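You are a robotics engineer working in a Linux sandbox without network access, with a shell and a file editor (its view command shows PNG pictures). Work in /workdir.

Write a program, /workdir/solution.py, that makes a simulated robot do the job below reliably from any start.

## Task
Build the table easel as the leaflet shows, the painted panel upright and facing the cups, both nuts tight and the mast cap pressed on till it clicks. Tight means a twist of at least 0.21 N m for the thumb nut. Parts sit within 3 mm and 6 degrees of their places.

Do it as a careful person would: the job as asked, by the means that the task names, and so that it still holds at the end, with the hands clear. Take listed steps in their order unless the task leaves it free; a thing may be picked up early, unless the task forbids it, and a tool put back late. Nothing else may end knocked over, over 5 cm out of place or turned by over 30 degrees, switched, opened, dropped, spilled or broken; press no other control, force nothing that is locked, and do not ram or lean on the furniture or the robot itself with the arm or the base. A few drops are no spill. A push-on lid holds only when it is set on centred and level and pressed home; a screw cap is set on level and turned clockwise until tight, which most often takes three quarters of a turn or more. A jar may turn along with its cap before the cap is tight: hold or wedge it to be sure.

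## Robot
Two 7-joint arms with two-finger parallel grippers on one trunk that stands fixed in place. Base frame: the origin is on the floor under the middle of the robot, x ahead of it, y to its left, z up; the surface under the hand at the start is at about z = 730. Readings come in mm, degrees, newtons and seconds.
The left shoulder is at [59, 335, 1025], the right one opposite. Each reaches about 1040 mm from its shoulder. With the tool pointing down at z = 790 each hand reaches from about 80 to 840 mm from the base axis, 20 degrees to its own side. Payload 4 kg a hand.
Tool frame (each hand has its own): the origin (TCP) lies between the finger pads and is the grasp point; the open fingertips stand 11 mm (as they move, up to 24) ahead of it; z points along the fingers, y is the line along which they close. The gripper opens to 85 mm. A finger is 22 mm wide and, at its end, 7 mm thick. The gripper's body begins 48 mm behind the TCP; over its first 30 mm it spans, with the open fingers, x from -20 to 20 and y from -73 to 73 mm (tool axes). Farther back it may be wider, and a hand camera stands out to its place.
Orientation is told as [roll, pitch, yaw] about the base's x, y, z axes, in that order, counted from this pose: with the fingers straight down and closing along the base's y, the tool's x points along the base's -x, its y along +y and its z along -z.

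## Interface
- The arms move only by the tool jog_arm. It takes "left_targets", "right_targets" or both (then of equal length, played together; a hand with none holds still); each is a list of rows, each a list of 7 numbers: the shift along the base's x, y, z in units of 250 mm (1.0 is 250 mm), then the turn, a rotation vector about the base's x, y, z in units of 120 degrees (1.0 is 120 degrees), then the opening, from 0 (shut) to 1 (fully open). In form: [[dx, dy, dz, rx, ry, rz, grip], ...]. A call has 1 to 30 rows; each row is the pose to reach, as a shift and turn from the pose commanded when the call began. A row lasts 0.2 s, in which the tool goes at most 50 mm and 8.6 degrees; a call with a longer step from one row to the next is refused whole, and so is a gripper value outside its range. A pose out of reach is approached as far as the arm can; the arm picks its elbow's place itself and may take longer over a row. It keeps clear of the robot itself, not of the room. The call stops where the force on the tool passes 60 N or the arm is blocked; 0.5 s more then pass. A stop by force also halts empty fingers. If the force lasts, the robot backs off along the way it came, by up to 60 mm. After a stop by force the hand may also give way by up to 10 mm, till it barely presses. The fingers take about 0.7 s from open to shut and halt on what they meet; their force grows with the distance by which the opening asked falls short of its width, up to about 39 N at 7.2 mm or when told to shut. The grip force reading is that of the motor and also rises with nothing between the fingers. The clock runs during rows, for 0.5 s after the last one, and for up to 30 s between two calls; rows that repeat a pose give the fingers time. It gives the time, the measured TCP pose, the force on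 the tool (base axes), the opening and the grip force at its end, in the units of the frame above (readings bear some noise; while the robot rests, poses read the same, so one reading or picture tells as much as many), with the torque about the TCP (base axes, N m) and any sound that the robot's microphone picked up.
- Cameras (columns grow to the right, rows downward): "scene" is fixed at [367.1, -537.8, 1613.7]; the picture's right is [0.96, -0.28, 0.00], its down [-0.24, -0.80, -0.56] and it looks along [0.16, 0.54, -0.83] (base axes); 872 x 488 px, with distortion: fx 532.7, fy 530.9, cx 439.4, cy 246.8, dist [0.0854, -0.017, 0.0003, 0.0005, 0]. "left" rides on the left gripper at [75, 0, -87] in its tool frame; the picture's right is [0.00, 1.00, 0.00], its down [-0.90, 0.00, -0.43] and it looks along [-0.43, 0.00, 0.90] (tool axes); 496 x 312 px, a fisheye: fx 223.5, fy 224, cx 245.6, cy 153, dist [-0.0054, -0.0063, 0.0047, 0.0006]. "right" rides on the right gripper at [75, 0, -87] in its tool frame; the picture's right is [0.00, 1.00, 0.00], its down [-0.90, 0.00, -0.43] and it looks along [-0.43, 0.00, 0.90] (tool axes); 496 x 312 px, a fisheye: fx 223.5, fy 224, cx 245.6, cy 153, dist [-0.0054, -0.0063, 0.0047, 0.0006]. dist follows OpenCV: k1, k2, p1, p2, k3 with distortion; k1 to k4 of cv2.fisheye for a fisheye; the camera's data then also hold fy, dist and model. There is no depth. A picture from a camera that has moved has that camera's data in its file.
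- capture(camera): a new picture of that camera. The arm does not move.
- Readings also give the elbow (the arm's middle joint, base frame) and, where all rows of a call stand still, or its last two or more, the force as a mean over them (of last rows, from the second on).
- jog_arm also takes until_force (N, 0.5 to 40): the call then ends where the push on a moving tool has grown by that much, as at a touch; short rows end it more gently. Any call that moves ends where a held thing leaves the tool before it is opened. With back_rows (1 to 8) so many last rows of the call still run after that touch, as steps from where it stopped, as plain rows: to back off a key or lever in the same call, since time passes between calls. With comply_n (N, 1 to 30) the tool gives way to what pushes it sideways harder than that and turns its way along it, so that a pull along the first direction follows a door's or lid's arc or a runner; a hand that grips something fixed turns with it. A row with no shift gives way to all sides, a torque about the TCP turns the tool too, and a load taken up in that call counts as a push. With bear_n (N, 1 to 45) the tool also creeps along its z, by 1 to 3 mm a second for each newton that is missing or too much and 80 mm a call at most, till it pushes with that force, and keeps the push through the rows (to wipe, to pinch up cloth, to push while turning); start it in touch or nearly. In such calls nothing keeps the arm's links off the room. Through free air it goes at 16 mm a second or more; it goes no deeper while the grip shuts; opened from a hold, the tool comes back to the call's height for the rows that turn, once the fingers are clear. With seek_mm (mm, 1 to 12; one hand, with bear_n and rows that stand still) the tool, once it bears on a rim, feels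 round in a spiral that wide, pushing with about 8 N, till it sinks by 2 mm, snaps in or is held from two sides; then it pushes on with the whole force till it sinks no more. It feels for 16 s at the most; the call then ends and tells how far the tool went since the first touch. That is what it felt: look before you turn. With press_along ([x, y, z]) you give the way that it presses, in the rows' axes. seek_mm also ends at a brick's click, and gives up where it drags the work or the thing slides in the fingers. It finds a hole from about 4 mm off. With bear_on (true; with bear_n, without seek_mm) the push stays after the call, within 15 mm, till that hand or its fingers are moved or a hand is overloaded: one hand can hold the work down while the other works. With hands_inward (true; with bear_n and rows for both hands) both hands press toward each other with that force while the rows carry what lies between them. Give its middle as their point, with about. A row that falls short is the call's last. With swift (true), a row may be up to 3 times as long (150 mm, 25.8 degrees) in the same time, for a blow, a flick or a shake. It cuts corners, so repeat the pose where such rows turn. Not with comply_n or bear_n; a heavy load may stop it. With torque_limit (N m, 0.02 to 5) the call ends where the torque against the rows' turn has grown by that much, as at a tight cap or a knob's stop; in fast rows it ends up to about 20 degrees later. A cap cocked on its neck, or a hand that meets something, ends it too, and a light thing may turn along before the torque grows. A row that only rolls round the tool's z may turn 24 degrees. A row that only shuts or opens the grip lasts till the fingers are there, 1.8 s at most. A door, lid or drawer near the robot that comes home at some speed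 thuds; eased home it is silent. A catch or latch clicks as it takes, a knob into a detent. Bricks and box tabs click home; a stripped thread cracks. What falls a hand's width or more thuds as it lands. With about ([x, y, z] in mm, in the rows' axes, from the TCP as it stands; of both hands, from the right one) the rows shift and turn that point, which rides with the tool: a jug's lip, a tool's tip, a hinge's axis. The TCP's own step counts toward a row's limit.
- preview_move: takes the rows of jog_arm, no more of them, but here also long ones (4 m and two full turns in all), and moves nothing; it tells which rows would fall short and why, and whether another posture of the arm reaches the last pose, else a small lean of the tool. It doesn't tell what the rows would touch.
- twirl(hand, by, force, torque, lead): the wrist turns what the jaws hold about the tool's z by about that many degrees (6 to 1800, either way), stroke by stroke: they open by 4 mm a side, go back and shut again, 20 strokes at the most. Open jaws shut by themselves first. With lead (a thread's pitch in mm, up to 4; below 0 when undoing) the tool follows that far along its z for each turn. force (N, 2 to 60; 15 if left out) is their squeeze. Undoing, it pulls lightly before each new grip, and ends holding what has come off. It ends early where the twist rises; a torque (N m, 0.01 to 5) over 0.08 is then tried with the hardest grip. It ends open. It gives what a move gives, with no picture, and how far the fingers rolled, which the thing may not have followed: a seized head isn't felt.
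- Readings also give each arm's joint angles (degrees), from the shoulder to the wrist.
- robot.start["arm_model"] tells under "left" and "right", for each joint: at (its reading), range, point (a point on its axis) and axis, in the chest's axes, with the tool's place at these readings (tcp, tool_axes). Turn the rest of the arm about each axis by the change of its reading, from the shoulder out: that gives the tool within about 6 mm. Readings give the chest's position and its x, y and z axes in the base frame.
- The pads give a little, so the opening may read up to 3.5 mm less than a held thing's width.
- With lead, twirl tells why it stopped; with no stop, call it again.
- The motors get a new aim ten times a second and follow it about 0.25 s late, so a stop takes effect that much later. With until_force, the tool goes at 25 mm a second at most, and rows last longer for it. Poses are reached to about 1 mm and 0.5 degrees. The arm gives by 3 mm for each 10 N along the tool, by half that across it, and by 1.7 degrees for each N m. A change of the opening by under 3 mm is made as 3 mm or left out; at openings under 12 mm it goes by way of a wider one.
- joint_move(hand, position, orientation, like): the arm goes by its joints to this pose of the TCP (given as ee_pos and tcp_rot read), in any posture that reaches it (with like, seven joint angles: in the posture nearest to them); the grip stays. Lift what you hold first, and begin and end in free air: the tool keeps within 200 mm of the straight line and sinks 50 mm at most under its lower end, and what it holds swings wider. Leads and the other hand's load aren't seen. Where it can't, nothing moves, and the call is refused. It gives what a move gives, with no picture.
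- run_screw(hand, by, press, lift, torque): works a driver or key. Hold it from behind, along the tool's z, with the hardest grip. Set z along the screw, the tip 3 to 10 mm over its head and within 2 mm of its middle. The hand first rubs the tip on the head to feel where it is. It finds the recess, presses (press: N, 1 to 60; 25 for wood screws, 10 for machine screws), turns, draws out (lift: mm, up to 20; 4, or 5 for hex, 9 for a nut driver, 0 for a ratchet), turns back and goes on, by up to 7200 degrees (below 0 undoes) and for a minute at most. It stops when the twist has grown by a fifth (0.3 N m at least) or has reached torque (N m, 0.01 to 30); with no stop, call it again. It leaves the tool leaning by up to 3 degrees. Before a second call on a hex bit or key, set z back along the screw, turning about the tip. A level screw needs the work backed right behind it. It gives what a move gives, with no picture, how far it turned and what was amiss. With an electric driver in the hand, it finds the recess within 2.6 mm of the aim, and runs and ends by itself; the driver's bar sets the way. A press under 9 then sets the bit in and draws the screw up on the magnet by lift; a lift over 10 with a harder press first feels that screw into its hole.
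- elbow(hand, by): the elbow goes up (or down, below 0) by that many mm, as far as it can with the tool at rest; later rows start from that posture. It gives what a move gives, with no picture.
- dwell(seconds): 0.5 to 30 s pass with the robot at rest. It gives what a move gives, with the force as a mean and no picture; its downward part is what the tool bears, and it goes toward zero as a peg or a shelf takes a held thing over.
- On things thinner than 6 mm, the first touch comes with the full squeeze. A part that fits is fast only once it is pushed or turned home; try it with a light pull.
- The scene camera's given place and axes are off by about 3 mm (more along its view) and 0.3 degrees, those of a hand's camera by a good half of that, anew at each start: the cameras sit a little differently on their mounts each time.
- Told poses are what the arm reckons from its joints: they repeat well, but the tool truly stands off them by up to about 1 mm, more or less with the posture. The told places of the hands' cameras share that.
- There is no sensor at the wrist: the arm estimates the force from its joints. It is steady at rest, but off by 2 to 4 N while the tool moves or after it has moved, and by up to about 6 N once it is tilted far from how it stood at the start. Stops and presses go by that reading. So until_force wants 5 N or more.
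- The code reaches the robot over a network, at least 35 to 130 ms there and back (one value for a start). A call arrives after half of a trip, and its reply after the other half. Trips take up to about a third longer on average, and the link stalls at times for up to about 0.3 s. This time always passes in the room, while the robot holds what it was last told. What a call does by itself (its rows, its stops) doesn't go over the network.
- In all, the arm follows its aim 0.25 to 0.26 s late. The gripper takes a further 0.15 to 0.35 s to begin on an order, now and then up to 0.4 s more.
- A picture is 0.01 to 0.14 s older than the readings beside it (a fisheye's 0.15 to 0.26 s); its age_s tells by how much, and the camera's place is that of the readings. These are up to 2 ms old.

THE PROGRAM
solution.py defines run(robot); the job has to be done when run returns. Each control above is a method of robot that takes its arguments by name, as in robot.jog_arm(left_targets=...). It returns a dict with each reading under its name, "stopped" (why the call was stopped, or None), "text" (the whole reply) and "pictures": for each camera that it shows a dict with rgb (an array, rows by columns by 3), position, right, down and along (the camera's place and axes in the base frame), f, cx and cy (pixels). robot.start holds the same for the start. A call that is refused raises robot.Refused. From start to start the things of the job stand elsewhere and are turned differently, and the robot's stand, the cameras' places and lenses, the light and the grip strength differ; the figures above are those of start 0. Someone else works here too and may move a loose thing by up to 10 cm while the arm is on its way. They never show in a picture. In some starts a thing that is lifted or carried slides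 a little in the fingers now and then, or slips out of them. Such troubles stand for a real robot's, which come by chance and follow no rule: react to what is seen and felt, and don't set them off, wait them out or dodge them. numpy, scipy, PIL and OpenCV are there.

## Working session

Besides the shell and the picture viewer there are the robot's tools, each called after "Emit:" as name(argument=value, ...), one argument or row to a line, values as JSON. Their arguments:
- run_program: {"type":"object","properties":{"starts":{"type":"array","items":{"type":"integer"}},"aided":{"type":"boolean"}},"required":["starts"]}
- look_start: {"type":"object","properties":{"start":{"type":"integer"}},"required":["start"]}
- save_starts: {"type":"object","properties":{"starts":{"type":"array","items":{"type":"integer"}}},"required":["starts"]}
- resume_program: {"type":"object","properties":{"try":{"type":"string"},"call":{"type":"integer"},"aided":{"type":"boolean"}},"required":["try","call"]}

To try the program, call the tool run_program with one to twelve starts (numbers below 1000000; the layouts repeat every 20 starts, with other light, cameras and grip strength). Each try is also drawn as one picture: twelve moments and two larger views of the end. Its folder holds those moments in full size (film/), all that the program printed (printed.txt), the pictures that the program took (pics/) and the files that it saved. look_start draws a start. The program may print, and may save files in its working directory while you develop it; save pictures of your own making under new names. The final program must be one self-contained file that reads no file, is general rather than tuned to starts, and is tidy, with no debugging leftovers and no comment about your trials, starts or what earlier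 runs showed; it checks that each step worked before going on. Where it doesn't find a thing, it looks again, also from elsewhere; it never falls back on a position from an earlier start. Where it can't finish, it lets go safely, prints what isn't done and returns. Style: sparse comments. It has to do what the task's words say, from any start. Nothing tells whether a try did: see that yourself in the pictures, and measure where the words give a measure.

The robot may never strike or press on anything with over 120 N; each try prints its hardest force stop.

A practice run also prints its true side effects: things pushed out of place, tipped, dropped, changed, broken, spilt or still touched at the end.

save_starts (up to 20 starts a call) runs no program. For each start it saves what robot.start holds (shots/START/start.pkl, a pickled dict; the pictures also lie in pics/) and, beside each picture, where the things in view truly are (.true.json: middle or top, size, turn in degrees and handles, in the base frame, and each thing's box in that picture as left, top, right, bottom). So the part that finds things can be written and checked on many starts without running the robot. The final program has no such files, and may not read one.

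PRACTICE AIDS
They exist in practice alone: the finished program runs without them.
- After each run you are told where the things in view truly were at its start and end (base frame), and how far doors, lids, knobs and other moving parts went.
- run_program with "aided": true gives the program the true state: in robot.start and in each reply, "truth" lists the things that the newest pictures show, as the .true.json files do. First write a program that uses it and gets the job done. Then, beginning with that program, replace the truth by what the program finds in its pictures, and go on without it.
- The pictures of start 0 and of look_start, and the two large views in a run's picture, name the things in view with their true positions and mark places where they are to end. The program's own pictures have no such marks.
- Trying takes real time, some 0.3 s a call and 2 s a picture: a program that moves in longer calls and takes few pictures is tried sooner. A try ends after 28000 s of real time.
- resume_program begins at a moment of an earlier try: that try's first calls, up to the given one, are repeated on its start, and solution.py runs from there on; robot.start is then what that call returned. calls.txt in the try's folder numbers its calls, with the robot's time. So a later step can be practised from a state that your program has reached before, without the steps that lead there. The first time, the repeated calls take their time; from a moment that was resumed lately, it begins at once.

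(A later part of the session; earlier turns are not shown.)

```bash
cd /workdir; sed -n 800,1090p src/i_job.py
```

```text
        return site.way @ (site.final[:3, 3] - self.fitted['peg', side].T[:3, 3])

    def reseat(self, side):
        """Pushes a peg back in with a corner of the shut fingers, which also fits under the ledge."""
        peg, corners = self.fitted['peg', side], np.array(list(itertools.product((-11, 11), (-8.5, 8.5), [tip(3)])))

        def tool(R):
            site = self.site('peg', side)
            ahead = corners @ R.T @ site.way
            corner = corners[ahead > ahead.max() - 1].mean(0)
            return pose(place(site.final, -Z * 13.4) - Z * 4.5 - R @ corner, R), site.way

        room, options, run_up = self.room(None, peg), [], max(14, self.proud(side) + 6)
        for arm, a, b in itertools.product(self.arms, range(-60, 61, 15), (-70, -63, -56) if side else (0, 180)):
            R = self.base.T[:3, :3] @ (rot(Z * a) @ rot(Y * b) @ rot(Z * 180) if side else rot(X * a) @ rot(Z * b)) @ DOWN
            options.append((strain(arm, tool(R)[0]) + abs(a) / 15 + 4 * (peg.middle[1] * arm.side < -60), arm, R))
        for cost, arm, R in sorted(options, key=lambda option: option[0]):
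            touch, way = tool(R)
            ready = shifted(touch, -way * run_up)
            if cost < np.inf and room.admits(hand_balls(3), chain([backed(ready), ready, shifted(touch, way * 2)], 5), 1.5):
                self.use(arm)
                self.jaws(arm, 3)
                if self.travel(arm, backed(ready), [ready, shifted(touch, way * 8)]):
                    break
        else:
            log('   no reseat')  # dev
            return
        view, guide = self.look(arm), self.site('peg', side).guides[0]
        if self.follow_easel([view], [guide]):
            touch, way = tool(R)
            ready = shifted(touch, -way * run_up)
            self.move(arm, ready)
            self.push(arm, shifted(touch, way * GIVE[guide.kind]), 8, 2)
            peg.T = self.site('peg', side).final
            log('   reseat', arm.name, R[:, 2].round(2), bool(self.reply['stopped']), offset(arm.at, touch, np.zeros(3))[:3], arm.force)  # dev
            self.feel(arm, ready, 15)
            self.jog({arm: between(arm.aim, withdrawn(arm, arm.aim))})
            self.note('reseated', [view, self.look(arm)], [peg])  # dev

    def overhead(self, point, lean, yaws):
        """The arms, the nearer first, with tool axes that lean so far toward the shoulder over a point."""
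        for arm in sorted(self.arms, key=lambda a: norm(a.shoulder - point)):
            inward = unit((arm.shoulder - point) * [1, 1, 0])
            axes = [rot(cross(Z, inward) * lean) @ swing(-X, inward) @ rot(Z * yaw) @ DOWN for yaw in yaws]
            if arm.stretch(pose(point + Z * 20, axes[0])) < REACH:
                yield from ((arm, R) for R in axes)

    def press(self, cap):
        """Presses the cap home with the fingertips."""
        top = place(cap.T, Z * sum(cap.shape.dome))
        for arm, R in itertools.chain(*(self.overhead(top + Z * 15, lean, (0, 180)) for lean in range(0, 36, 7))):
            tool = pose(top - R[:, 2] * tip(3), R)
            self.use(arm)
            if self.travel(arm, shifted(tool, Z * 30), [tool]):
                break
        else:
            raise Failed('the cap is out of reach')
        self.jaws(arm, 3)
        for force in (15, 28, 40):
            self.move(arm, shifted(tool, Z * 10))
            self.feel(arm, shifted(tool, -Z * 20), force, 2.5)
            log('   pressed', arm.at[2, 3] - tool[2, 3], arm.force)  # dev
            if 'snap' in self.heard:
                break
        self.move(arm, arm.within_reach(shifted(tool, Z * 40)))
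        self.note('pressed', [self.look(arm)], [cap])  # dev
        if 'snap' not in self.heard:
            self.faults.append('the cap has not clicked')
        return True

    def true_up(self, panel):
        """Checks how the panel stands under the clamp, and corrects it."""
        for tries_left in (2, 1, 0):
            view = self.face(panel)
            if view:
                self.follow_lean(panel, [view], self.things)
            final = self.site('panel', 0).final
            miss = panel.middle - place(final, panel.shape.middle)
            self.note('faced', [view] * bool(view), [panel, self.fitted['ledge', 0]], miss)  # dev
            if norm(miss[:2] * [1, 1.3]) < 2.5 or not tries_left or not self.nudge(panel, final[:3, 1] @ miss):
                break
        if norm(miss[:2]) > 3:
            self.faults.append('the panel stands askew')

    def nudge(self, panel, aside):
        """Pinches the clamped panel, which stands so far aside, and leads it to its place. Tells whether it could."""
        final, room = self.site('panel', 0).final, self.room(None, panel)
        options = [(strain(arm, final @ grip.T) + grip.cost, arm, grip) for arm in self.arms for grip in grips('panel')]
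        for cost, arm, grip in sorted(options, key=lambda option: option[0]):
            tool = final @ grip.T
            if cost < np.inf and room.admits(hand_balls(22), [backed(tool, d) for d in range(0, 60, 10)], 4):
                self.use(arm)
                arm.grip = 22
                if self.travel(arm, backed(tool), [tool]):
                    break
        else:
            return False
        self.follow_easel([self.look(arm)])
        final = self.site('panel', 0).final
        tool = shifted(final, final[:3, 1] * aside) @ grip.T
        self.move(arm, backed(tool, 22))
        if not self.push(arm, tool) or gap(arm.at, tool)[0] < 2.5:
            self.jaws(arm, 0)
            # Held quite plumb, it would tip the mast back.
            final = turned(final, final[:3, 1] * -1)
            self.move(arm, final @ grip.T, touching=True)
            log('   nudged', arm.name, arm.opening, arm.force, arm.moment)  # dev
            self.jaws(arm, 22)
            panel.T = final
        self.jog({arm: between(arm.aim, withdrawn(arm, arm.aim))})
        return True

    # ------------------------------------------------------------ the nuts

    def stroke(self, arm, q, tool, nut, degrees):
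        """The poses of a turn about the nut's axis, as far as the arm can follow them, and the last posture."""
        upright = angle(tool[:3, 2], -Z) < 1
        axis, about = (-tool[:3, 2], tool[:3, 3]) if upright else (Z, nut.middle)
        n = int(np.ceil(abs(degrees) / (23 if upright else 8)))
        poses = [shifted(turned(tool, axis * a, about), Z * PITCH * a / 360) for a in np.arange(1, n + 1) * -degrees / n]
        room, balls = self.room(arm, nut), hand_balls(38)
        postures = arm.follow(q, list(itertools.takewhile(lambda T: arm.stretch(T) < REACH - 2 and room.admits(balls, [T]), poses)))
        postures = list(itertools.takewhile(lambda p: arm.slack(p) > min(7, arm.slack(q) - .5), postures))
        return poses[:len(postures)], postures[-1] if postures else q

    def turn(self, arm, nut, degrees, torque=.3):
        """Turns the held nut clockwise. Tells how far it went and whether it stopped at the torque."""
        poses = self.stroke(arm, arm.q, arm.aim, nut, degrees)[0]
        if not poses:
            return 0., False
        steps = [arm.aim] + poses
        before = arm.moment  # dev
        stopped = self.jog({arm: poses}, True, torque_limit=torque)
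        k = min(range(len(steps)), key=lambda i: gap(steps[i], arm.at)[1])
        went = k * gap(*steps[:2])[1]
        log('   turn %.0f of %.0f' % (went, len(poses) * gap(*steps[:2])[1]), bool(stopped), before, arm.moment, arm.force, arm.at[:3, 3], arm.opening)  # dev
        return went, bool(stopped)

    def wrench(self, nut):
        """The arm, its first pose and the length of the longest strokes with which it can turn a nut."""
        for lean, sweep in ((0, 300), (0, 200), (7, 160), (7, 120), (14, 120), (14, 90), (21, 90), (21, 60), (28, 60)):
            for arm, R in self.overhead(nut.middle, lean, (0, 180) if lean else range(0, 360, 20)):
                tool = turned(pose(place(nut.T, Z * 8.5) - R[:, 2] * (tip(27) - 4), R), Z * sweep / 2, nut.middle)
                q = arm.route(arm.q, arm.aim, backed(tool, 25), hand_balls(38), self.room(arm, nut), [tool])[1]
                if q is not None and len(self.stroke(arm, q, tool, nut, sweep)[0]) * (8 if lean else 23) >= sweep:
                    log('   wrench', arm.name, lean, sweep)  # dev
                    return arm, tool, sweep
        raise Failed('a nut is out of reach')

    def tighten(self, nut, post):
        """Runs a nut down stroke by stroke, and goes on till the hardest grip turns it no farther."""
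        self.use(min(self.arms, key=lambda a: norm(a.shoulder - nut.middle)))
        arm, first, sweep = self.wrench(nut)
        self.use(arm)
        arm.grip, total, stops = 38, 0., 0
        self.reach(arm, backed(first, 25))
        self.push(arm, first)
        for _ in range(70):
            self.jaws(arm, 0)
            went, stopped = self.turn(arm, nut, sweep)
            total, stops = total + went, stops + 1 if stopped and went < 100 else 0
            sink = min(PITCH * went / 360, nut.T[2, 3] - post.T[2, 3] - SEAT)
            nut.T, first = shifted(nut.T, -Z * sink), shifted(first, -Z * sink)
            self.jaws(arm, 38)
            back = self.stroke(arm, arm.q, arm.aim, nut, -went)[0]
            self.jog({arm: [shifted(T, Z * (first[2, 3] - T[2, 3])) for T in back] + [first]})
            if total > RUN or stops > (1 if total > .7 * RUN else 5):
                break
        nut.T = shifted(nut.T, Z * (post.T[2, 3] + SEAT - nut.T[2, 3]))
        if not self.snug(arm, nut, sweep):
            self.faults.append('a nut was not felt to be tight')
        self.jog({arm: between(arm.aim, withdrawn(arm, arm.aim))})
        self.note('tight', [self.look(arm)], [nut], total)  # dev
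        return True

    def snug(self, arm, nut, sweep):
        """Gives a nut its last twist. Tells whether that was felt."""
        if angle(arm.aim[:3, 2], -Z) < 1:
            self.jog({arm: self.stroke(arm, arm.q, arm.aim, nut, sweep / 2)[0] or [arm.aim]})
            for _ in range(12):
                reply = self.robot.twirl(hand=arm.name, by=120, force=60, torque=TWIST)
                self.read(reply)
                arm.aim = arm.at
                log('   twirl', [l for l in reply['text'].split('\n') if l.startswith(('fingers', 'strokes', 'stopped'))])  # dev
                if 'twist' in (reply['stopped'] or ''):
                    self.jaws(arm, 38)
                    return True
            self.jaws(arm, 38)
            return False
        first, felt = arm.aim, 0
        for _ in range(8):
            self.jaws(arm, 0)
            went, stopped = self.turn(arm, nut, min(sweep, 64), TWIST)
            self.jaws(arm, 38)
            self.jog({arm: self.stroke(arm, arm.q, arm.aim, nut, -went)[0] + [first]})
            felt += stopped
            if felt > 2:
                return True
        return False

    def draw_near(self):
        """Draws a base that stands at the end of the arms' reach a little closer, by its two recesses."""
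        base, way = self.base, -self.base.T[:3, 0]
        if all(min(arm.stretch(pose(place(base.T, [0, s * POST, 200]), DOWN)) for arm in self.arms) < REACH for s in SIDES):
            return
        room, hull = Room([t for t in self.things if t not in (self.mat, base)]), place(base.T, base.shape.hull + Z * 9)
        shift = max(itertools.takewhile(lambda d: not d or not room.touches(hull + way * d, np.full(len(hull), 8.)), range(0, 41, 5)))
        hook = pose((-80, 0, tip(65) - 5), DOWN)
        arm = min(self.arms, key=lambda a: a.stretch(base.T @ hook))
        self.use(arm)
        arm.grip = 65
        if shift > 10 and self.travel(arm, backed(base.T @ hook), [base.T @ hook]):
            self.follow_easel([self.look(arm)])
            tool = base.T @ hook
            self.move(arm, backed(tool, 15))
            if not self.push(arm, tool):
                self.feel(arm, shifted(tool, way * (shift + 9)), 20)
                base.T = shifted(base.T, way * max(way @ (arm.at[:3, 3] - tool[:3, 3]) - 9, 0))
                self.move(arm, shifted(arm.aim, -way * 5))
            self.move(arm, backed(arm.aim))
            self.review()

    def prepare(self):
        """Fetches the parts that would be hard to reach behind the finished easel."""
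        for thing in list(self.things):
            x, y, _ = place(inv(self.base.T), thing.middle)
            if thing.kind in KIT and x > 40 and abs(y) < 190:
                with contextlib.suppress(Failed):
                    self.persist(self.restage, lambda: thing)

    def build(self):
        self.survey()
        for thing in self.things:
            thing.views = self.views
        self.note('survey', self.views[2:], [])  # dev
        self.views = []
        self.prepare()
        self.draw_near()
        for step in STEPS:
            if step[0] in SKIP or step in SKIP: continue  # dev
            self.fit(step)
            self.views = []
            for side in SIDES if step[0] == 'cap' else ():
                self.spare(self.reseat, side)
        self.spare(self.true_up, self.fitted['panel', 0])
        views = self.review()
        for thing in self.fitted.values():
            if not self.shown([thing], views) and not self.present(thing, views[-1]):
                self.faults.append(f'the {thing.kind} is not seen in its place')
            elif thing.kind == 'cup' and openness(thing, views) < -.4:
                self.faults.append('a cup stands upside down')
            if thing.kind == 'cup': log('   open %.2f' % openness(thing, views))  # dev

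    def leave(self):
        """Puts down what is still held and takes the hands away."""
        for arm in self.arms if self.mat else ():
            for action in (self.put_back, self.escape):
                with contextlib.suppress(Failed, Astray, self.robot.Refused):
                    if arm.thing:
                        action(arm)
            with contextlib.suppress(Failed, self.robot.Refused):
                self.park(arm)


def describe(way, start, final):  # dev
    def one(T): return '(z%s x%s s%.0f)' % (T[:3, 2].round(1), T[:3, 0].round(1), way.arm.stretch(T))  # dev
    return ' '.join([way.arm.name, 'w%g' % way.grip.width, str(way.grip.spot), 'c%.1f' % way.grip.cost, one(start @ way.taken), one(final @ way.given), str(np.round(way.gapes))])  # dev
# dev
# dev
SKIP = ()  # dev
def run(robot):
    exec(open('/workdir/trial.py').read(), globals(), dict(robot=robot))  # dev
    builder = Builder(robot)
    try:
        builder.build()
    except Exception as reason:
        log('EXC', __import__('traceback').format_exc())  # dev
        left = dict.fromkeys(kind for kind, side in STEPS if (kind, side) not in builder.fitted)
        builder.faults.append(f'{reason}; still to fit: {", ".join(left) or "nothing"}')
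    builder.leave()
    log('END', builder.reply['t'], builder.faults)  # dev
    for fault in builder.faults:
        print('Not done:', fault)
```

```bash
cd /workdir; cat raw.py; python raw.py 058_start152:127,128,129,130,132,142,145; cat lg.sh
```

```text
# raw.py RUN:n,n .. : plain crops round the focus thing -> tmp/a.png
from nv import *
S=int(os.environ.get('S',200)); C=int(os.environ.get('C',8)); ims=[]
for a in sys.argv[1:]:
    run,nums=a.split(':'); V=notes(run)
    for n in map(int,nums.split(',')):
        v=pick(V,n); t=(v.focus or pick(V,n+2).focus)[0]; (x,y),=v.project(t.middle[None]); r=int(t.shape.radius*float(os.environ.get('R',1.6))*224/norm(t.middle-v.T[:3,3]))
        im=cv2.resize(cv2.getRectSubPix(v.rgb,(2*r,2*r),(float(x),float(y))),(S,S),interpolation=cv2.INTER_CUBIC)[...,::-1].copy()
        (u,w),=v.project(place(t.T,[[0,0,t.shape.hull[:,2].max()]])); cv2.circle(im,(int((u-x+r)*S/2/r),int((w-y+r)*S/2/r)),2,(0,255,0),-1)
        cv2.putText(im,'%s %d %s'%(run[-2:],n,v.tag),(3,15),0,.5,(0,0,255),1); ims.append(im)
while len(ims)%C: ims.append(ims[0]*0)
cv2.imwrite('tmp/a.png',np.vstack([np.hstack(ims[i:i+C]) for i in range(0,len(ims),C)]))
#!/bin/bash
# lg.sh RUN [from-pattern]: compact log
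awk -v p="${2:-==}" 'index($0,p){on=1} on' runs/$1/log.txt | grep -v 'every row is in reach' | cut -c1-${3:-230}
```

View /workdir/tmp/a.png

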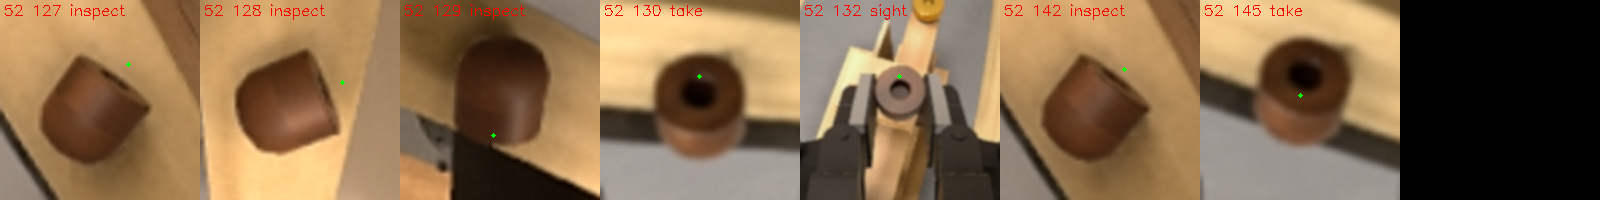

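```bash
cd /workdir; bash lg.sh 058_start152 "plan ('cap'" 210 | grep -v caught | head -60; grep -n -A14 "'cap'" src/c_parts.py | head -40
```

```text
plan ('cap', 0) left w21 [ 0.  0. 10.] c13.3 (z[-0.1 -0.3 -1. ] x[-0.1  1.  -0.3] s629) (z[-0.5 -0.8 -0.3] x[-0.1 -0.2  1. ] s661) [35 35]
1019 take #[112] cap m0.59 [-0.1 -0.1  0.1 -0.  -0.   0. ]
   grip 21.1 21 [ 0.58  0.31  1.26 -0.18 -0.15  0.09] [0.28 0.61 0.26]
   heard thud
   STOP stopped in row 13 (left hand): the held thing left the tool; the commanded pose is now the measured one []
cap (0.64, 0.93, 696, 408, 740, 90, True) (0.62, 0.65, 695, 401, 748, 178, False) (0.61, 0.55, 696, 411, 743, 22, False)
1036 recover #[114, 115] cap m0.64
   miss [ 0.18  1.12 -0.48  0.05  0.06  0.12]
1044 inspect #[116, 117] cap m0.45
1052 inspect #[116, 117, 118] cap m0.66
   unwound left [-40.  19. -22.  76.   7.  87. 139.] [-42.  19. -26.  75.   8.  87. 137.] 1.1s (0.6403124237433329, 0.2998835205644748)
   unwound right [-30.  18.  -8.  75.   2.  87. 142.] [-43.  20. -28.  75.   9.  88. 136.] 1.7s (0.5744562646538147, 0.2236067750412148)
restage cap left w21 [0. 0. 7.] c13.8 (z[ 0.6  0.6 -0.5] x[0.4 0.3 0.9] s461) (z[ 0.5 -0.  -0.9] x[-0.9  0.  -0.5] s369) [35 35]
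1073 take #[119] cap m0.69 [-0.5 -1.  -0.1  0.   0.   0. ]
   grip 21.1 21 [-0.65 -0.34  0.21 -0.    0.11  0.08] [-0.65 -0.34  0.21]
   heard thud
   STOP stopped in row 17 (left hand): the held thing left the tool; the commanded pose is now the measured one []
cap
cap
cap
cap
cap
cap
cap (0.56, 0.66, 299, 229, 740, 90, True) (0.63, 0.5, 305, 232, 741, 148, False) (0.36, 0.65, 277, 120, 740, 89, False)
1110 recover #[121, 122, 123, 124, 125, 126] cap m0.00
   unwound left [ -3.  18.  31.  77.  -9.  88. 153.] [-43.  20. -28.  75.   9.  88. 136.] 3.4s (0.3605551275464336, 0.29999999999809657)
1124 inspect #[127, 128] cap m0.35
1130 inspect #[127, 128, 129] cap m0.40
plan ('cap', 0) right w21 [0. 0. 7.] c18.2 (z[ 0.6  0.3 -0.8] x[-0.7 -0.2 -0.6] s463) (z[-0.2  0.8 -0.6] x[-0.2  0.6  0.8] s612) [35 35]
1142 take #[130] cap m0.59 [-0.9 -0.7 -0.3  0.  -0.  -0.1]
   grip 21.8 21 [ 0.04  0.   -0.1  -0.31  0.1  -0.15] [ 0.14  0.   -0.1 ]
1153 sight #[132] cap m0.70 mast m0.32 hold [ 0.5 -0.   0.2  0.  -0.1  0. ] site [-0.4  0.1 -0.  -0.1 -0.1  0.1]
1155 sight #[133] cap m0.78 mast m0.43 hold [ 0.  -0.   0.1  0.   0.1  0. ] site [ 0.4 -0.4 -0.  -0.1  0.1  0.2]
   miss [-0.1   0.63  3.83  0.51 -0.23 -0.21]
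   miss [ 0.27  0.23  3.63 -0.78  0.3   0.6 ]
1167 sight #[134] cap m0.75 mast m0.48 hold [ 0.1 -0.1  0.1  0.  -0.  -0. ] site [0.4 0.6 0.  0.1 0.1 0.2]
   miss [ 0.51  0.4   3.52  0.62 -0.07 -0.95]
   miss [-0.08  0.67  3.73 -0.68  0.13  1.27]
   miss [ 0.1   0.28  3.23  0.88 -0.25 -1.47]
1184 sight #[135] cap m0.72 mast m0.34 hold [-0.  0.  0. -0.  0. -0.] site [-0.9  0.1  0.   0.2 -0.4 -0. ]
   miss [ 0.66  0.57  3.84 -0.84  0.32  1.26]
   miss [-0.24 -0.79  3.62  1.02 -0.7  -1.03]
   miss [-0.17  1.26  3.64 -1.17  0.75  0.9 ]
1201 sight #[136] cap m0.70 mast m0.52 hold [ 0.1 -0.1  0.1  0.  -0.1 -0. ] site [ 1.2  0.3 -0.  -0.1  0.6 -0.2]
   miss [-1.49  0.17  2.77  1.63 -0.88 -1.05]
   miss [-1.41  0.19  3.69 -1.61  1.18  1.11]
   miss [ 0.22 -1.82  2.97  1.52 -1.22 -1.35]
1218 sight #[137] cap m0.69 mast m0.36 hold [ 0.  0.  0. -0. -0. -0.] site [-0.1 -0.4 -0.   0.1 -0.2  0.1]
   miss [ 0.35 -0.22  3.5  -1.52  1.41  1.61]
   miss [ 0.47  0.74  2.82  1.82 -1.65 -2.31]
   miss [ 0.22  0.03  3.5  -2.53  1.65  2.93]
1236 sight #[138] cap m0.70 mast m0.39 hold [ 0.  0.  0. -0.  0. -0.] site [ 0.7  1.1  0.  -0.6  0.3  0.2]
   miss [ 0.66 -0.21  2.03  2.35 -1.1  -2.65]
   miss [-0.15  0.49  3.28 -2.53  1.23  3.15]
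   miss [ 0.99  0.19  1.95  2.43 -1.45 -3.44]
1252 sight #[139] cap m0.68 mast m0.31 hold [-0.1 -0.  -0.1  0.  -0.  -0. ] site [-0.5 -1.1 -0.   0.9 -0.1 -0. ]
   miss [ 0.24  0.99  2.91 -1.98  1.27  3.36]
   miss [ 0.22 -0.01  1.89  2.02 -1.58 -4.09]
   miss [-0.53 -0.99  2.86 -1.9   2.03  4.82]
1270 sight #[140] cap m0.66 mast m0.37 hold [ 0.1 -0.   0.1 -0.  -0.  -0. ] site [-0.5  1.1 -0.  -0.3 -0.5  0.1]
30:    'cap': Shape('brown', [rod(10.4, 0, 11.3)], [rod(4.2, 0, 8)], dome=(11.3, 10.6), step=2., rough=.4),
31-    'cup': Shape('white', [rod(19, 0, 34)], [rod(16, 3, 34)], rough=.25),
32-    'block': Shape('wood', [box(15, 13, (0, 10.5))], step=2.),
33-    'mat': Shape('grey', [box(165, 430, (-12, 0))], step=2.),
34-    'leaflet': Shape('white', [box(1, 222, (0, 295))]),
35-    'bar': Shape('wood', [box(18, 4, (0, 8))]),
36-    'cradle': Shape('wood', [box(4, 7.5, (0, 11))]),
37-    'feet': Shape('wood', [box((x - 4, x + 4), (y - 6, y + 6), (0, 24)) for x in (-7, 7) for y in (-50, 50)]),
38-}
39-
40-
41-def rolled(first, axis, angles):
42-    return [rot(axis * a) @ first for a in angles]
43-
44-
--
61:    'cap': (rolled(LEVEL, Y, (0, 35, 100)), rolled(LEVEL, Y, (180,)), 360),
62-    'cup': (rolled(LEVEL, Y, (0, 25, 80)), rolled(LEVEL, Y, (180,)), 360),
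63-}
64-
65-
66-def usual_rest(kind):
67-    return rot(Y * 11.5) if kind == 'clamp' else RESTS[kind][0][0]
68-
69-
70:ROUND = ('peg', 'washer', 'nut', 'cap', 'cup')
71:KIT = {'panel': 1, 'ledge': 1, 'upright': 2, 'rail': 1, 'mast': 1, 'clamp': 1, 'peg': 3, 'cap': 1, 'nut': 2, 'washer': 2, 'cup': 2}
```

```bash
cd /workdir; cat src/e_find.py
```

```text
# ---------------------------------------------------------------- finding things

LANDMARKS = ('mat', 'base', 'block', 'leaflet')
FLAT = doubt((8., 8., .05), (.02, .02, 8.))


# How far the tops of the easel's flat parts lie over their origins.
TOPS = {'base': 0., 'ledge': 20., 'rail': 22.}


def ground(points, things, ease=10.):
    """Height of the table, the mat or the easel under the points."""
    height = np.full(points.shape[:-1], TABLE if things else MAT)
    for thing in things:
        if thing.kind == 'mat' or thing.kind in TOPS and thing.T[2, 3] > MAT + 20:
            top = thing.T[2, 3] + TOPS.get(thing.kind, 0)
            local = place(inv(thing.T), points)[..., :2] - thing.shape.middle[:2]
            inside = np.min(thing.shape.solids.half[0, :2] - np.abs(local), -1)
            share = ramp(inside, -ease, ease) if thing.kind == 'mat' else ramp(inside, 0, .1) * ((top < MAT + 40) | (points[..., 2] > top - 5))
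            height = np.maximum(height, TABLE + (top - TABLE) * share)
    return height


def spread(rows, n):
    return rows[np.unique(np.linspace(0, len(rows) - 1, n).astype(int))] if len(rows) else rows


class Chart:
    """Pictures laid onto layers at even heights over the ground or a given level, as edge directions and colours."""
    LAYER = 8.

    def __init__(self, views, xs, ys, things, cell=3., level=None):
        self.views, self.cell, self.corner = views, cell, np.array([xs[0], ys[0]])
        self.points = grid(xs, ys, cell, 0.)
        self.points[..., 2] = level or ground(self.points, things)
        self.tall, self.maps, self.hints = [t for t in things if t.middle[2] > MAT + 50], {}, []

    def sights(self, layer):
        """For each view: where the layer lies in it, and how much it counts there."""
        points = self.points + Z * layer * self.LAYER
        coarse = cv2.resize(points, None, fx=.25, fy=.25)
        for view in self.views:
            seen = view.shows(view.project(coarse))
            seen[seen] = view.clear(coarse[seen], self.tall)
            weight = cv2.blur(seen.astype(np.float32), (3, 3)) ** 3 / norm(coarse - view.T[:3, 3]) ** 3 * 1e7
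            yield view, view.project(points), cv2.resize(weight.astype(np.float32), points.shape[1::-1])

    def layer(self, layer, colour):
        if layer not in self.maps:
            total, sums = .03, dict.fromkeys([*COLOURS, 'cos', 'sin'], 0)
            for view, uv, weight in self.sights(layer):
                image = view.sample(view.image, uv)
                gx, gy = (cv2.Sobel(image, -1, *order, scale=.125) for order in ((0, 1), (1, 0)))
                xx, yy, xy = (np.einsum('ijk,ijk->ij', *pair) for pair in ((gx, gx), (gy, gy), (gx, gy)))
                share = weight / (xx + yy + 50)
                sums['cos'] += (xx - yy) * share
                sums['sin'] += 2 * xy * share
                for name, likeness in zip(COLOURS, view.likeness(COLOURS, uv)):
                    sums[name] += likeness * weight
                total += weight
            self.maps[layer] = {k: cv2.GaussianBlur(v / total, None, .8).astype(np.float16) for k, v in sums.items()}
        return self.maps[layer][colour].astype(np.float32)

    def match(self, terms, layers):
        """The weighted sum of the maps, each taken at its offset from every cell."""
        h, w = self.points.shape[:2]
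        out = np.zeros((h, w), np.float32)
        for (x, y, z), colour, weight in terms:
            key = int(round(z / self.LAYER)), colour
            if key not in layers:
                layers[key] = self.layer(*key)
            i, j = int(round(x / self.cell)), int(round(y / self.cell))
            if abs(i) < h and abs(j) < w:
                source = layers[key][max(i, 0):h + min(i, 0), max(j, 0):w + min(j, 0)]
                out[max(-i, 0):h - max(i, 0), max(-j, 0):w - max(j, 0)] += source * np.float32(weight)
        return out

    def guesses(self, kind, rest, free, count, headings=None):
        """The best places and headings for a kind that rests in the given way."""
        shape = SHAPES[kind]
        T = pose(-rest @ shape.middle * [1, 1, 0] - Z * (shape.hull @ rest[2]).min(), rest)
        if kind == 'mat':
            T = np.eye(4)
        if kind == 'washer' and self.points[..., 2].min() < MAT + 5:
            T = shifted(T, Z * 4)
        eye = place(inv(T), [-1500, 0, 2000] if kind in ('panel', 'leaflet') else Z * 3000)
        points, across, rims, _ = shape.outline(eye)
        edges = np.stack([place(T, points), unit(across @ rest.T * [1, 1, 0])], 1)
        faces = shape.faces[(np.sum(shape.faces[:, 1] * unit(eye - shape.faces[:, 0]), 1) > .3), 0]
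        inside, colour = place(T, faces[~shape.hides(eye, faces)]), shape.colour
        outside = edges[rims, 0] + edges[rims, 1] * 5
        outside = outside[~shape.hides(eye, place(inv(T), outside * [1, 1, 0]))]
        if kind == 'panel':
            inside, colour = place(T, WHEEL[WHEEL[:, 1] > WHEEL[:, 2] - .5] * 41 + [-2, 0, 75]), 'paint'
        edges, inside, outside = (spread(a[a.reshape(len(a), -1)[:, 2] < 85], n) for a, n in ((edges, 44), (inside, 20), (outside, 20)))
        if headings is None:
            alike = 1 if kind in ROUND and abs(rest[2, 2]) > .99 else RESTS[kind][2]
            headings = np.arange(0, alike, np.clip(np.degrees(2.5 * self.cell / shape.radius), 2, 30))
        best, heading, layers = np.full(free.shape, -9.), np.zeros(free.shape), {}
        for a in headings:
            R = rot(Z * a)
            terms = [(p, colour, .5 / len(inside)) for p in inside @ R.T]
            terms += [(p, colour, -.3 / len(outside)) for p in outside @ R.T]
            for p, (x, y, _) in edges @ R.T:
                terms += [(p, 'cos', (x * x - y * y) / len(edges)), (p, 'sin', 2 * x * y / len(edges))]
            worth = self.match(terms, layers)
            heading[worth > best] = a
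            best = np.maximum(best, worth)
        best[~free] = -9
        found = []
        for _ in range(count):
            at = np.unravel_index(best.argmax(), best.shape)
            if best[at] < .12 or found and best[at] < .5 * found[0][0]:
                break
            found.append((best[at], Thing(kind, pose(self.points[at], rot(Z * heading[at])) @ T)))
            best[norm(self.points - self.points[at]) < max(12, .15 * shape.radius)] = -9
        return found


def best_views(thing, views, others, count):
    def worth(view):
        points = place(thing.T, spread(thing.shape.hull, 24))
        seen = view.shows(view.project(points))
        seen[seen] = view.clear(points[seen], [t for t in others if t is not thing])
        return np.sum(seen / norm(points - view.T[:3, 3]))
    return [v for v in sorted(views, key=worth, reverse=True)[:count] if worth(v) > 0]


def support(thing, views, others):
    """The length of a thing's edges that the pictures bear out, and the length that they should show."""
    sums = np.zeros(2)
    for view in views:
        points, across, rims, _ = thing.outline(view, others)
        if len(points):
            found, strength, scale = view.edges(place(thing.T, points), across @ thing.T[:3, :3].T, 2.5)
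            weight = np.minimum(scale * thing.shape.step, 4) * np.where(rims, 1, .6)
            sums += [weight @ (ramp(strength, 2, 7) * np.exp(-(found / (.7 + .25 * scale)) ** 2)), weight.sum()]
    return sums


def tint(thing, views, others):
    """The share of a thing's visible surface that has its colour."""
    shape, sums = thing.shape, np.array([.2, .5])
    for view in views:
        eye = place(inv(thing.T), view.T[:3, 3])
        faces = shape.faces[np.sum(shape.faces[:, 1] * unit(eye - shape.faces[:, 0]), 1) > .3, 0]
        # The panel's edges are bare wood.
        faces = place(thing.T, faces[~shape.hides(eye, faces) & ((thing.kind != 'panel') | (faces[:, 0] < -1.9))])
        faces = faces[view.shows(view.project(faces)) & view.clear(faces, [t for t in others if t is not thing])]
        if len(faces):
            weight = (300 / norm(thing.middle - view.T[:3, 3])) ** 2
            sums += [view.likeness([shape.colour], view.project(faces))[0].sum() * weight, len(faces) * weight]
    return sums[0] / sums[1]


def merit(thing, views, others):
    """Near 0.8 for a thing that is plainly there, under 0.4 for one that is not."""
    shown, due = support(thing, views, others)
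    return shown / (due + 20) * ramp(tint(thing, views, others), .05, .35)


def update(thing, views, others, near, far, prior=None, riders=(), jumps=(), credible=lambda T: True):
    """Fits a thing near its expected pose, unless the pictures clearly show that it has moved. Tells whether it has."""
    group, prior = (thing, *riders), thing.T if prior is None else prior
    links, about = [inv(thing.T) @ t.T for t in group], thing.shape.middle

    def settle(T):
        for part, link in zip(group, links):
            part.T = squared(T @ link)

    def fit(start, reaches, trust):
        # A thing that looks a little too small seems to lie farther off, which is no real shift.
        depth = np.r_[.02 * (place(prior, about) - views[-1].T[:3, 3]), 0, 0, 0]
        lenient = np.linalg.inv(np.linalg.inv(trust) + np.outer(depth, depth))
        settle(start)
        refine(thing, views, others, reaches, lenient, prior, riders)
        shown, due = sum(support(part, views, others) for part in group)
        miss = np.linalg.solve(trust, lenient @ offset(thing.T, prior, about))
        return shown - .3 * due - miss @ far @ miss, due, miss @ near @ miss, nudged(prior, miss, place(prior, about))

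    worth, due, surprise, T = fit(thing.T, (4, 3, 2, 1.5), near)
    better, _, _, moved = max((fit(start, (8, 6, 4, 3, 2, 1.5), far) for start in (T, *jumps)), key=lambda f: f[0])
    changed = due > 40 and (better > worth + .08 * due + 6 or surprise > 14 and better > worth - 3) and credible(moved)
    if changed: log('   moved', thing.kind, round(worth), round(better), round(due), round(surprise), offset(moved, prior, thing.shape.middle).round(1))  # dev
    settle(moved if changed else T)
    return changed


def resemblance(kind, old, was, view, T):
    """The share of the edges of a thing in an old picture that a new one shows alike, given its poses in both."""
    points, across, _, _ = Thing(kind, was).outline(old)
    if not len(points):
        return 0.
    (a, first, _), (b, second, _) = (v.edges(place(P, points), across @ P[:3, :3].T, 2.5) for v, P in ((old, was), (view, T)))
    weight = ramp(first, 3, 8)
    return weight @ (ramp(second, 2, 5) * np.exp(-((a - b) / .7) ** 2)) / (weight.sum() + 3)


def overlap(thing, others):
    """The share of a thing that lies inside others, under the table or behind the leaflet, whose drawings look like the parts."""
    points = place(thing.T, thing.shape.faces[:, 0] - thing.shape.faces[:, 1] * 1.5)
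    inside = points[:, 2] < TABLE - 1
    for other in others:
        if other is not thing and norm(other.middle - thing.middle) < other.shape.radius + thing.shape.radius:
            local = place(inv(other.T), points)
            if other.kind == 'leaflet':
                local[:, 0] = np.minimum(local[:, 0], 0)
            inside |= other.shape.holds(local)
    return inside.mean()


def upended(thing):
    """The pose of a round part that fills much the same place the other way round."""
    return turned(thing.T, thing.T[:3, 0] * 180, place(thing.T, Z * {'nut': 9, 'cap': 5.6, 'cup': 17}[thing.kind]))


def openness(cup, views):
    """How surely the pictures show a cup's mouth where it is believed to be: below zero for the other end.

    Going outward, the mouth gets lighter at the inside of its rim, the bottom only at its very edge.
    """
    total, radii = 0., np.arange(9, 24, .5)
    for view in views:
        eye = place(inv(cup.T), view.T[:3, 3])
        end = Z * 34 * (eye[2] > 17)
        points = place(cup.T, end + circle(96)[:, None] * radii[:, None])
        uv = view.project(points)
        seen = (view.shows(uv[::4, 20]) & view.clear(points[::4, 18], ())).reshape(2, -1).all(0)
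        light = np.log(view.sample(view.image, uv)[..., 0].reshape(24, 4, -1).mean(1) + 150)
        steps = light[:, 3:] - light[:, :-3]
        peaks = (steps[:, :-1] > .04) & (steps[:, :-1] >= steps[:, 1:])
        widths = np.where(peaks.any(1), radii[peaks.argmax(1)] + .75, 20).reshape(2, -1).sum(0)[seen]
        if len(widths) > 4:
            facing = unit(eye - end)[2]
            total += np.sign(facing) * ramp(abs(facing), .42, .72) * np.clip((33.7 - np.median(widths)) / 1.5, -1, 1)
    return total


def variants(thing, fallen):
    """Poses that a first fit may have been taken for."""
    x, y, z = thing.T[:3, :3].T
    turns = {'ledge': [y * 15, y * -15, Z * 180], 'rail': [y * a for a in (20, -20, 90, -90, 180) if fallen or (rot(y * a) @ z)[2] > -.4],
             'clamp': [x * 20, x * -20, y * 15, y * -15, Z * 180]}.get(thing.kind, [])
    if thing.kind in ('upright', 'mast', 'peg'):
        turns = [Z * 180] + [z * 90] * fallen
    if thing.kind in ('nut', 'cap', 'cup'):
        axes = [Z, -Z, -z] + [n * np.sin(a) + Z * np.cos(a) for a, k in ((.5, 6), (1, 9), (1.57, 12), (2.2, 6)) for n in circle(k)]
        turns = [rotvec(swing(z, axis)) for axis in axes if fallen or axis[2] > -.3]
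    return [Thing(thing.kind, turned(thing.T, turn, thing.middle)) for turn in turns]


def trust_in(thing):
    if thing.kind == 'washer':
        return doubt(5., 2.)
    return FLAT if thing.kind in LANDMARKS else doubt(5., 15.)


def levelled(thing, things, fallen=False):
    """The thing lying flat on the ground, if it all but does."""
    R, hull = thing.T[:3, :3], place(thing.T, thing.shape.hull)
    inward = unit((thing.middle - hull) * [1, 1, 0]) * (9 if thing.kind == 'washer' else 1.5)
    floor = ground(hull + inward, [t for t in things if t is not thing], .1)
    k = np.abs(R[2]).argmax()
    up = R[:, k] * np.sign(R[2, k])
    if thing.kind in ROUND and k != 2:
        # Without its cradle a peg rests on its tip.
        up = unit(unit(Z - R[:, 2] * R[2, 2]) - R[:, 2] * .14 * (thing.kind == 'peg' and (fallen or thing.fallen)))
    if angle(up, Z) > 18 or thing.kind == 'panel' or np.ptp(floor) > 1 and thing.kind != 'ledge':
        return None
    flat = Thing(thing.kind, turned(thing.T, rotvec(swing(up, Z)), thing.middle))
    sunk = floor.max() - place(flat.T, thing.shape.hull)[:, 2].min()
    flat.T = shifted(flat.T, Z * (sunk + 8 * (thing.kind == 'washer' and sunk < -4 and floor.max() < MAT + 5)))
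    return flat if -3 < flat.middle[2] - thing.middle[2] < (3 if thing.kind == 'washer' else 6) else None


def polish(thing, views, things, fallen=False):
    """Tries other ways in which a thing may lie, and keeps the one that explains the most."""
    others = [t for t in things if t is not thing]
    views = best_views(thing, views, others, 5)

    def worth(fit):
        shown, due = support(fit, views, others)
        return (shown - .4 * due) * (1 - 3 * overlap(fit, others))

    fits = variants(thing, fallen)
    for fit in fits:
        refine(fit, views, others, (4, 3, 2), doubt(3., 12.))
    fits = [Thing(thing.kind, thing.T)] + sorted(fits, key=worth)[-4:]
    for fit in fits:
        refine(fit, views, others, (3, 2.5, 2, 1.5, 1.5), trust_in(fit))
    best = max(fits, key=worth)
    if thing.kind in ('nut', 'cap') and (fallen or best.T[2, 2] < .3):
        twin = Thing(thing.kind, upended(best))
        refine(twin, views, others, (3, 2, 1.5), trust_in(twin))
        best = max(best, twin, key=worth)
    if thing.kind == 'cup' and openness(best, views) + .25 * best.T[:3, 2] @ thing.T[:3, 2] < 0:
        best.T = upended(best)
    flat = levelled(best, others, fallen)
    if flat:
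        refine(flat, views, others, (3, 2, 1.5), FLAT)
    thing.T = flat.T if flat and (worth(flat) > .8 * worth(best) or gap(flat.T, best.T)[1] < 3) else best.T


def landmark(chart, kind, things, headings=None):
    """The mat, the easel's base or the leaflet, or None."""
    free = chart.points[..., 2] < TABLE + 6 if kind == 'leaflet' else chart.points[..., 2] > 0
    for likely, thing in chart.guesses(kind, RESTS[kind][0][0], free, 1, headings):
        log(kind, round(likely, 2), thing.middle)  # dev
        if likely > (.45 if kind == 'leaflet' else .58):
            refine(thing, best_views(thing, chart.views, things, 6), things, (7, 6, 5, 4, 3, 2, 1.5), FLAT)
            return thing


def search(chart, kind, count, things, fallen=False, rests=None):
    """Up to `count` more things of a kind that the chart's pictures show. Doubtful ones are left as hints on the chart."""
    free = chart.points[..., 2] < ground(chart.points, things) + 15
    standing = Solids.join(t.shape.solids.moved(t.T) for t in things if t.kind not in ('mat', 'base'))
    for i in range(len(standing)):
        free &= standing[i:i + 1].distance(chart.points.reshape(-1, 3) + Z * 7).reshape(free.shape) > 2
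    rests = rests or RESTS[kind][0] + RESTS[kind][1] * fallen
    guesses = [g for rest in rests for g in chart.guesses(kind, rest, free, count + 3)]
    guesses = sorted(guesses, key=lambda g: -g[0])[:count * len(rests) + 3]
    fits = []
    for likely, thing in guesses:
        views = best_views(thing, chart.views, things, 5)
        refine(thing, views, things, (6, 5, 4, 3, 2, 1.5), trust_in(thing))
        fits.append((likely + merit(thing, views, things) - overlap(thing, things), likely, thing))
    tried = []
    for rank, likely, thing in sorted(fits, key=lambda f: -f[0]):
        if rank < .65 or len(tried) > count + 1 or sum(worth > .65 for worth, _, _ in tried) >= count:
            break
        if all(norm(thing.middle - t.middle) > 6 or worth < .5 for worth, _, t in tried):
            polish(thing, chart.views, things, fallen)
            tried.append((merit(thing, best_views(thing, chart.views, things, 5), things) - overlap(thing, things), likely, thing))
    found = []
    for worth, likely, thing in sorted(tried, key=lambda f: -f[0] - .5 * f[1]):
        if len(found) < count and overlap(thing, found) < .05:
            if worth > .4 and worth + likely > 1:
                found.append(thing)
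            elif worth + likely > .75 and all(norm(thing.middle - hint) > 30 for hint in chart.hints):
                chart.hints.append(thing.middle)
    log(kind, *[(round(w, 2), round(k, 2), *t.middle.astype(int).tolist(), int(angle(t.T[:3, 2], Z)), t in found) for w, k, t in tried])  # dev
    return found


def rummage(views, kind, xs, ys, things):
    """Like search, for a fallen thing that leans on something or has landed on the easel."""
    found, props = [], []
    for rest in RESTS[kind][0] + RESTS[kind][1]:
        size = np.ptp(SHAPES[kind].hull @ rest.T, axis=0)[:2]
        props += [rot((Y, X)[size.argmax()] * np.degrees(rise / size.max())) @ rest for rise in (-50, -28, 28, 50) if size.max() > 40]
    for level in [MAT] + [t.T[2, 3] + TOPS[t.kind] for t in things if t.kind in TOPS and t.T[2, 3] > MAT + 20]:
        found += search(Chart(views, xs, ys, things, level=level), kind, 1, things, True, props * bool(level == MAT))
    return sorted(found, key=lambda thing: merit(thing, best_views(thing, views, things, 5), things))[-1:]
```

```bash
cd /workdir; grep -n -A32 "def inspect" src/h_rig.py; grep -n -A62 "def recover" src/h_rig.py; sed -n 44,71p src/c_parts.py; cat nv.py | head -40
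```

```text
323:    def inspect(self, thing, count):
324-        """Fits a thing's pose to new close pictures from several sides, and to one more if it fits them poorly."""
325-        views, earlier, others = [], best_views(thing, thing.views, self.things, 2), [t for t in self.things if t is not thing]
326-        for more in (count, 1):
327-            for view in filter(None, (self.vantage(thing.middle, 130 + thing.shape.radius, views) for _ in range(more))):
328-                views.append(view)
329-                seen = Thing(thing.kind, thing.T)
330-                refine(seen, [view], others, (6, 4, 3, 2), doubt(3., 3.))
331-                if merit(seen, [view], others) < .2:
332-                    self.note('gone', [view], [thing])  # dev
333-                    raise Astray
334-            thing.views = views + earlier
335-            polish(thing, thing.views, self.things, thing.fallen)
336-            self.note('inspect', views, [thing])  # dev
337-            if not views or merit(thing, views, others) > .55:
338-                break
339-        for end in sorted(np.outer(SIDES, thing.T[:3, 2]), key=lambda axis: axis @ (X - 2 * Z)) if thing.kind == 'cup' else ():
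340-            if openness(thing, views) < .6:
341-                views += filter(None, [self.vantage(thing.middle + end * 10, 160, side=unit(end + Z * .5))])
342-                polish(thing, views or earlier, self.things, thing.fallen)
343-                self.note('inspect', views, [thing], 'open %.2f' % openness(thing, views))  # dev
344-
345-    def recover(self, thing):
346-        """Finds a thing again that has been moved or has fallen."""
347-        others = [t for t in self.things if t is not thing]
348-        # One that has not fallen may still stand about where it stood.
349-        self.things = others + [Thing(thing.kind, thing.T)] * bool(not thing.fallen or thing.kind == 'panel' and thing.T[2, 3] < MAT + 50)
350-        last = thing.middle * [1, 1, 0] + Z * MAT if thing.fallen else thing.middle
351-        everywhere = [place(self.mat.T, [x, y, 0]) for x, y in ((-120, 300), (150, 350), (150, 0), (150, -350), (-120, -300), (-150, 0))]
352-        views, hints = [], []
353-        try:
354-            for spots in ([last, last], [last], sorted(everywhere, key=lambda p: norm(p - last))[:3], everywhere):
355-                for spot in hints + spots:
345:    def recover(self, thing):
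346-        """Finds a thing again that has been moved or has fallen."""
347-        others = [t for t in self.things if t is not thing]
348-        # One that has not fallen may still stand about where it stood.
349-        self.things = others + [Thing(thing.kind, thing.T)] * bool(not thing.fallen or thing.kind == 'panel' and thing.T[2, 3] < MAT + 50)
350-        last = thing.middle * [1, 1, 0] + Z * MAT if thing.fallen else thing.middle
351-        everywhere = [place(self.mat.T, [x, y, 0]) for x, y in ((-120, 300), (150, 350), (150, 0), (150, -350), (-120, -300), (-150, 0))]
352-        views, hints = [], []
353-        try:
354-            for spots in ([last, last], [last], sorted(everywhere, key=lambda p: norm(p - last))[:3], everywhere):
355-                for spot in hints + spots:
356-                    views += filter(None, [self.vantage(spot, 260, views[-2:])])
357-                if not views:
358-                    continue
359-                xs, ys = last[:2, None] + [-220, 220]
360-                chart = Chart(views, xs, ys, others) if len(spots) < 3 else self.chart(views, others=others)
361-                found, hints = search(chart, thing.kind, 1, others, thing.fallen), chart.hints[:1]
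362-                if not found and thing.fallen and len(views) > 2 and thing.kind != 'panel':
363-                    found = rummage(views, thing.kind, xs, ys, others)
364-                if found:
365-                    thing.T, thing.views, thing.checked = found[0].T, views, False
366-                    self.note('recover', views, [thing])  # dev
367-                    return
368-        finally:
369-            self.things = others + [thing]
370-        raise Lost(f'the {thing.kind} was not found')
371-
372-    def note(self, tag, views, things, *more):  # dev
373-        import pickle  # dev
374-        said = []  # dev
375-        for t in things:  # dev
376-            truth = [q for v in views for q in (getattr(v, 'truth', None) or []) if t.kind in q['name'] and not (t.kind in ('mast', 'panel') and q['name'].endswith(('cap', 'clamp')))]  # dev
377-            near = min(truth, key=lambda q: norm(t.middle - q['centre'])) if truth else None  # dev
378-            said.append('%s m%.2f' % (t.kind, merit(t, views[-1:], self.things)) + (' e%s t%d/%d' % ((t.middle - near['centre']).round(1), round(angle(t.T[:3, 2], Z)), near['tilt']) if near else ''))  # dev
379-        log('%.0f' % self.reply['t'], tag, '#%s' % [getattr(v, 'number', -1) for v in views], *said, *more)  # dev
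380-        with open('notes.pkl', 'ab') as f:  # dev
381-            for v in views: pickle.dump(dict(tag=tag, n=getattr(v, 'number', -1), png=cv2.imencode('.png', v.rgb)[1], cam=(v.focal, v.centre, v.bend, v.told, v.mount.error, v.grey), tool=v.tool, width=v.width, truth=getattr(v, 'truth', None), before=getattr(v, 'before', None), things=[(t.kind, t.T, t in things) for t in self.things]), f)  # dev
382-
383-
384-def rows_for(arm, poses):
385-    rows, last = [], np.zeros(3)
386-    for T in poses:
387-        turn = rotvec(T[:3, :3] @ arm.aim[:3, :3].T)
388-        last = min(turn, turn - 360 * unit(turn), key=lambda r: norm(r - last))
389-        rows.append(np.r_[(T[:3, 3] - arm.aim[:3, 3]) / 250, last / 120, arm.grip / 85].tolist())
390-    return rows
391-
392-
393-def fixtures(thing, mat):
394-    """The holders in which the kit's small parts and the panel come."""
395-    floor = thing.T[:3, 3] * [1, 1, 0] + Z * MAT
396-    if thing.kind == 'washer' and thing.T[2, 3] > MAT + 4:
397-        return [Thing('bar', pose(floor, mat.T[:3, :3]))]
398-    if thing.kind == 'peg':
399-        along = unit(thing.T[:3, 2] * [1, 1, 0])
400-        return [Thing('cradle', pose(floor + along * 18, swing(X, along)))]
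401-    if thing.kind == 'panel':
402-        return [Thing('feet', pose(floor, swing(Y, thing.T[:3, 1] * [1, 1, 0])))]
403-    return []

LEVEL, LYING = np.eye(3), rot(Y * 90)
# How each kind may lie (apart from its heading): as a rule, and after a fall. Then the headings that look alike.
RESTS = {
    'mat': ([LEVEL], [], 180),
    'base': ([LEVEL], [], 360),
    'leaflet': ([rot(Y * 30)], [], 360),
    'panel': ([rot(Y * -4)], [LYING], 360),
    'upright': ([LYING], [rot(X * 90) @ LYING], 360),
    'mast': ([LYING], [rot(X * 90) @ LYING], 360),
    'peg': ([LYING], [LEVEL], 360),
    'ledge': (rolled(LEVEL, Y, (0, 15, -15)), rolled(LEVEL, Y, (90, 180, 270)), 360),
    'rail': (rolled(LEVEL, Y, (0, 35, 90, -35)), [], 180),
    'clamp': (rolled(LEVEL, Y, (0, 15)), rolled(LEVEL, X, (90, 180, 270)) + rolled(LEVEL, Y, (90, 270)), 360),
    'block': ([LEVEL], [], 180),
    'washer': ([LEVEL], [], 360),
    'nut': (rolled(LEVEL, Y, (0, 45, 90)), rolled(LEVEL, Y, (160, 180)), 360),
    'cap': (rolled(LEVEL, Y, (0, 35, 100)), rolled(LEVEL, Y, (180,)), 360),
    'cup': (rolled(LEVEL, Y, (0, 25, 80)), rolled(LEVEL, Y, (180,)), 360),
}


def usual_rest(kind):
    return rot(Y * 11.5) if kind == 'clamp' else RESTS[kind][0][0]


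ROUND = ('peg', 'washer', 'nut', 'cap', 'cup')
KIT = {'panel': 1, 'ledge': 1, 'upright': 2, 'rail': 1, 'mast': 1, 'clamp': 1, 'peg': 3, 'cap': 1, 'nut': 2, 'washer': 2, 'cup': 2}
# helpers to replay the notes of a run
from dev import *
class N: pass
def notes(run):
    out=[]; M={}
    with open('/workdir/runs/%s/notes.pkl'%run,'rb') as f:
        while True:
            try: d=pickle.load(f)
            except EOFError: break
            focal,centre,bend,told,err,grey=d['cam']; m=Mount(); m.grey=grey
            pic=dict(rgb=cv2.imdecode(d['png'],1),f=focal[0],fy=focal[1],cx=centre[0],cy=centre[1],dist=bend,position=told[:3,3],right=told[:3,0],down=told[:3,1],along=told[:3,2])
            v=View(pic,d['tool'],d['width'],m); m.error=err; m.grey=v.grey=grey; v.truth=d['truth']; v.number=d['n']; v.tag=d['tag']; v.before=d.get('before')
            v.things=[Thing(k,T) for k,T,_ in d['things']]; v.focus=[t for t,x in zip(v.things,d['things']) if x[2]]
            out.append(v)
    return out
def pick(V,n): return [v for v in V if v.number==n][-1]
def show(run,nums,size=560,pad=25,extra=()):
    V=notes(run); ims=[]
    for n in nums:
        v=pick(V,n); im=draw(v,v.focus+[t for t in v.things if t.kind in extra],crop=v.focus[:1],others=v.things,pad=pad,size=size).copy()
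        cv2.putText(im,'%d %s'%(n,v.tag),(3,15),0,.5,(255,255,255),1); ims.append(im)
    sheet(ims)
if __name__=='__main__':
    show(sys.argv[1],list(map(int,sys.argv[2].split(','))),*map(int,sys.argv[3:]))
```

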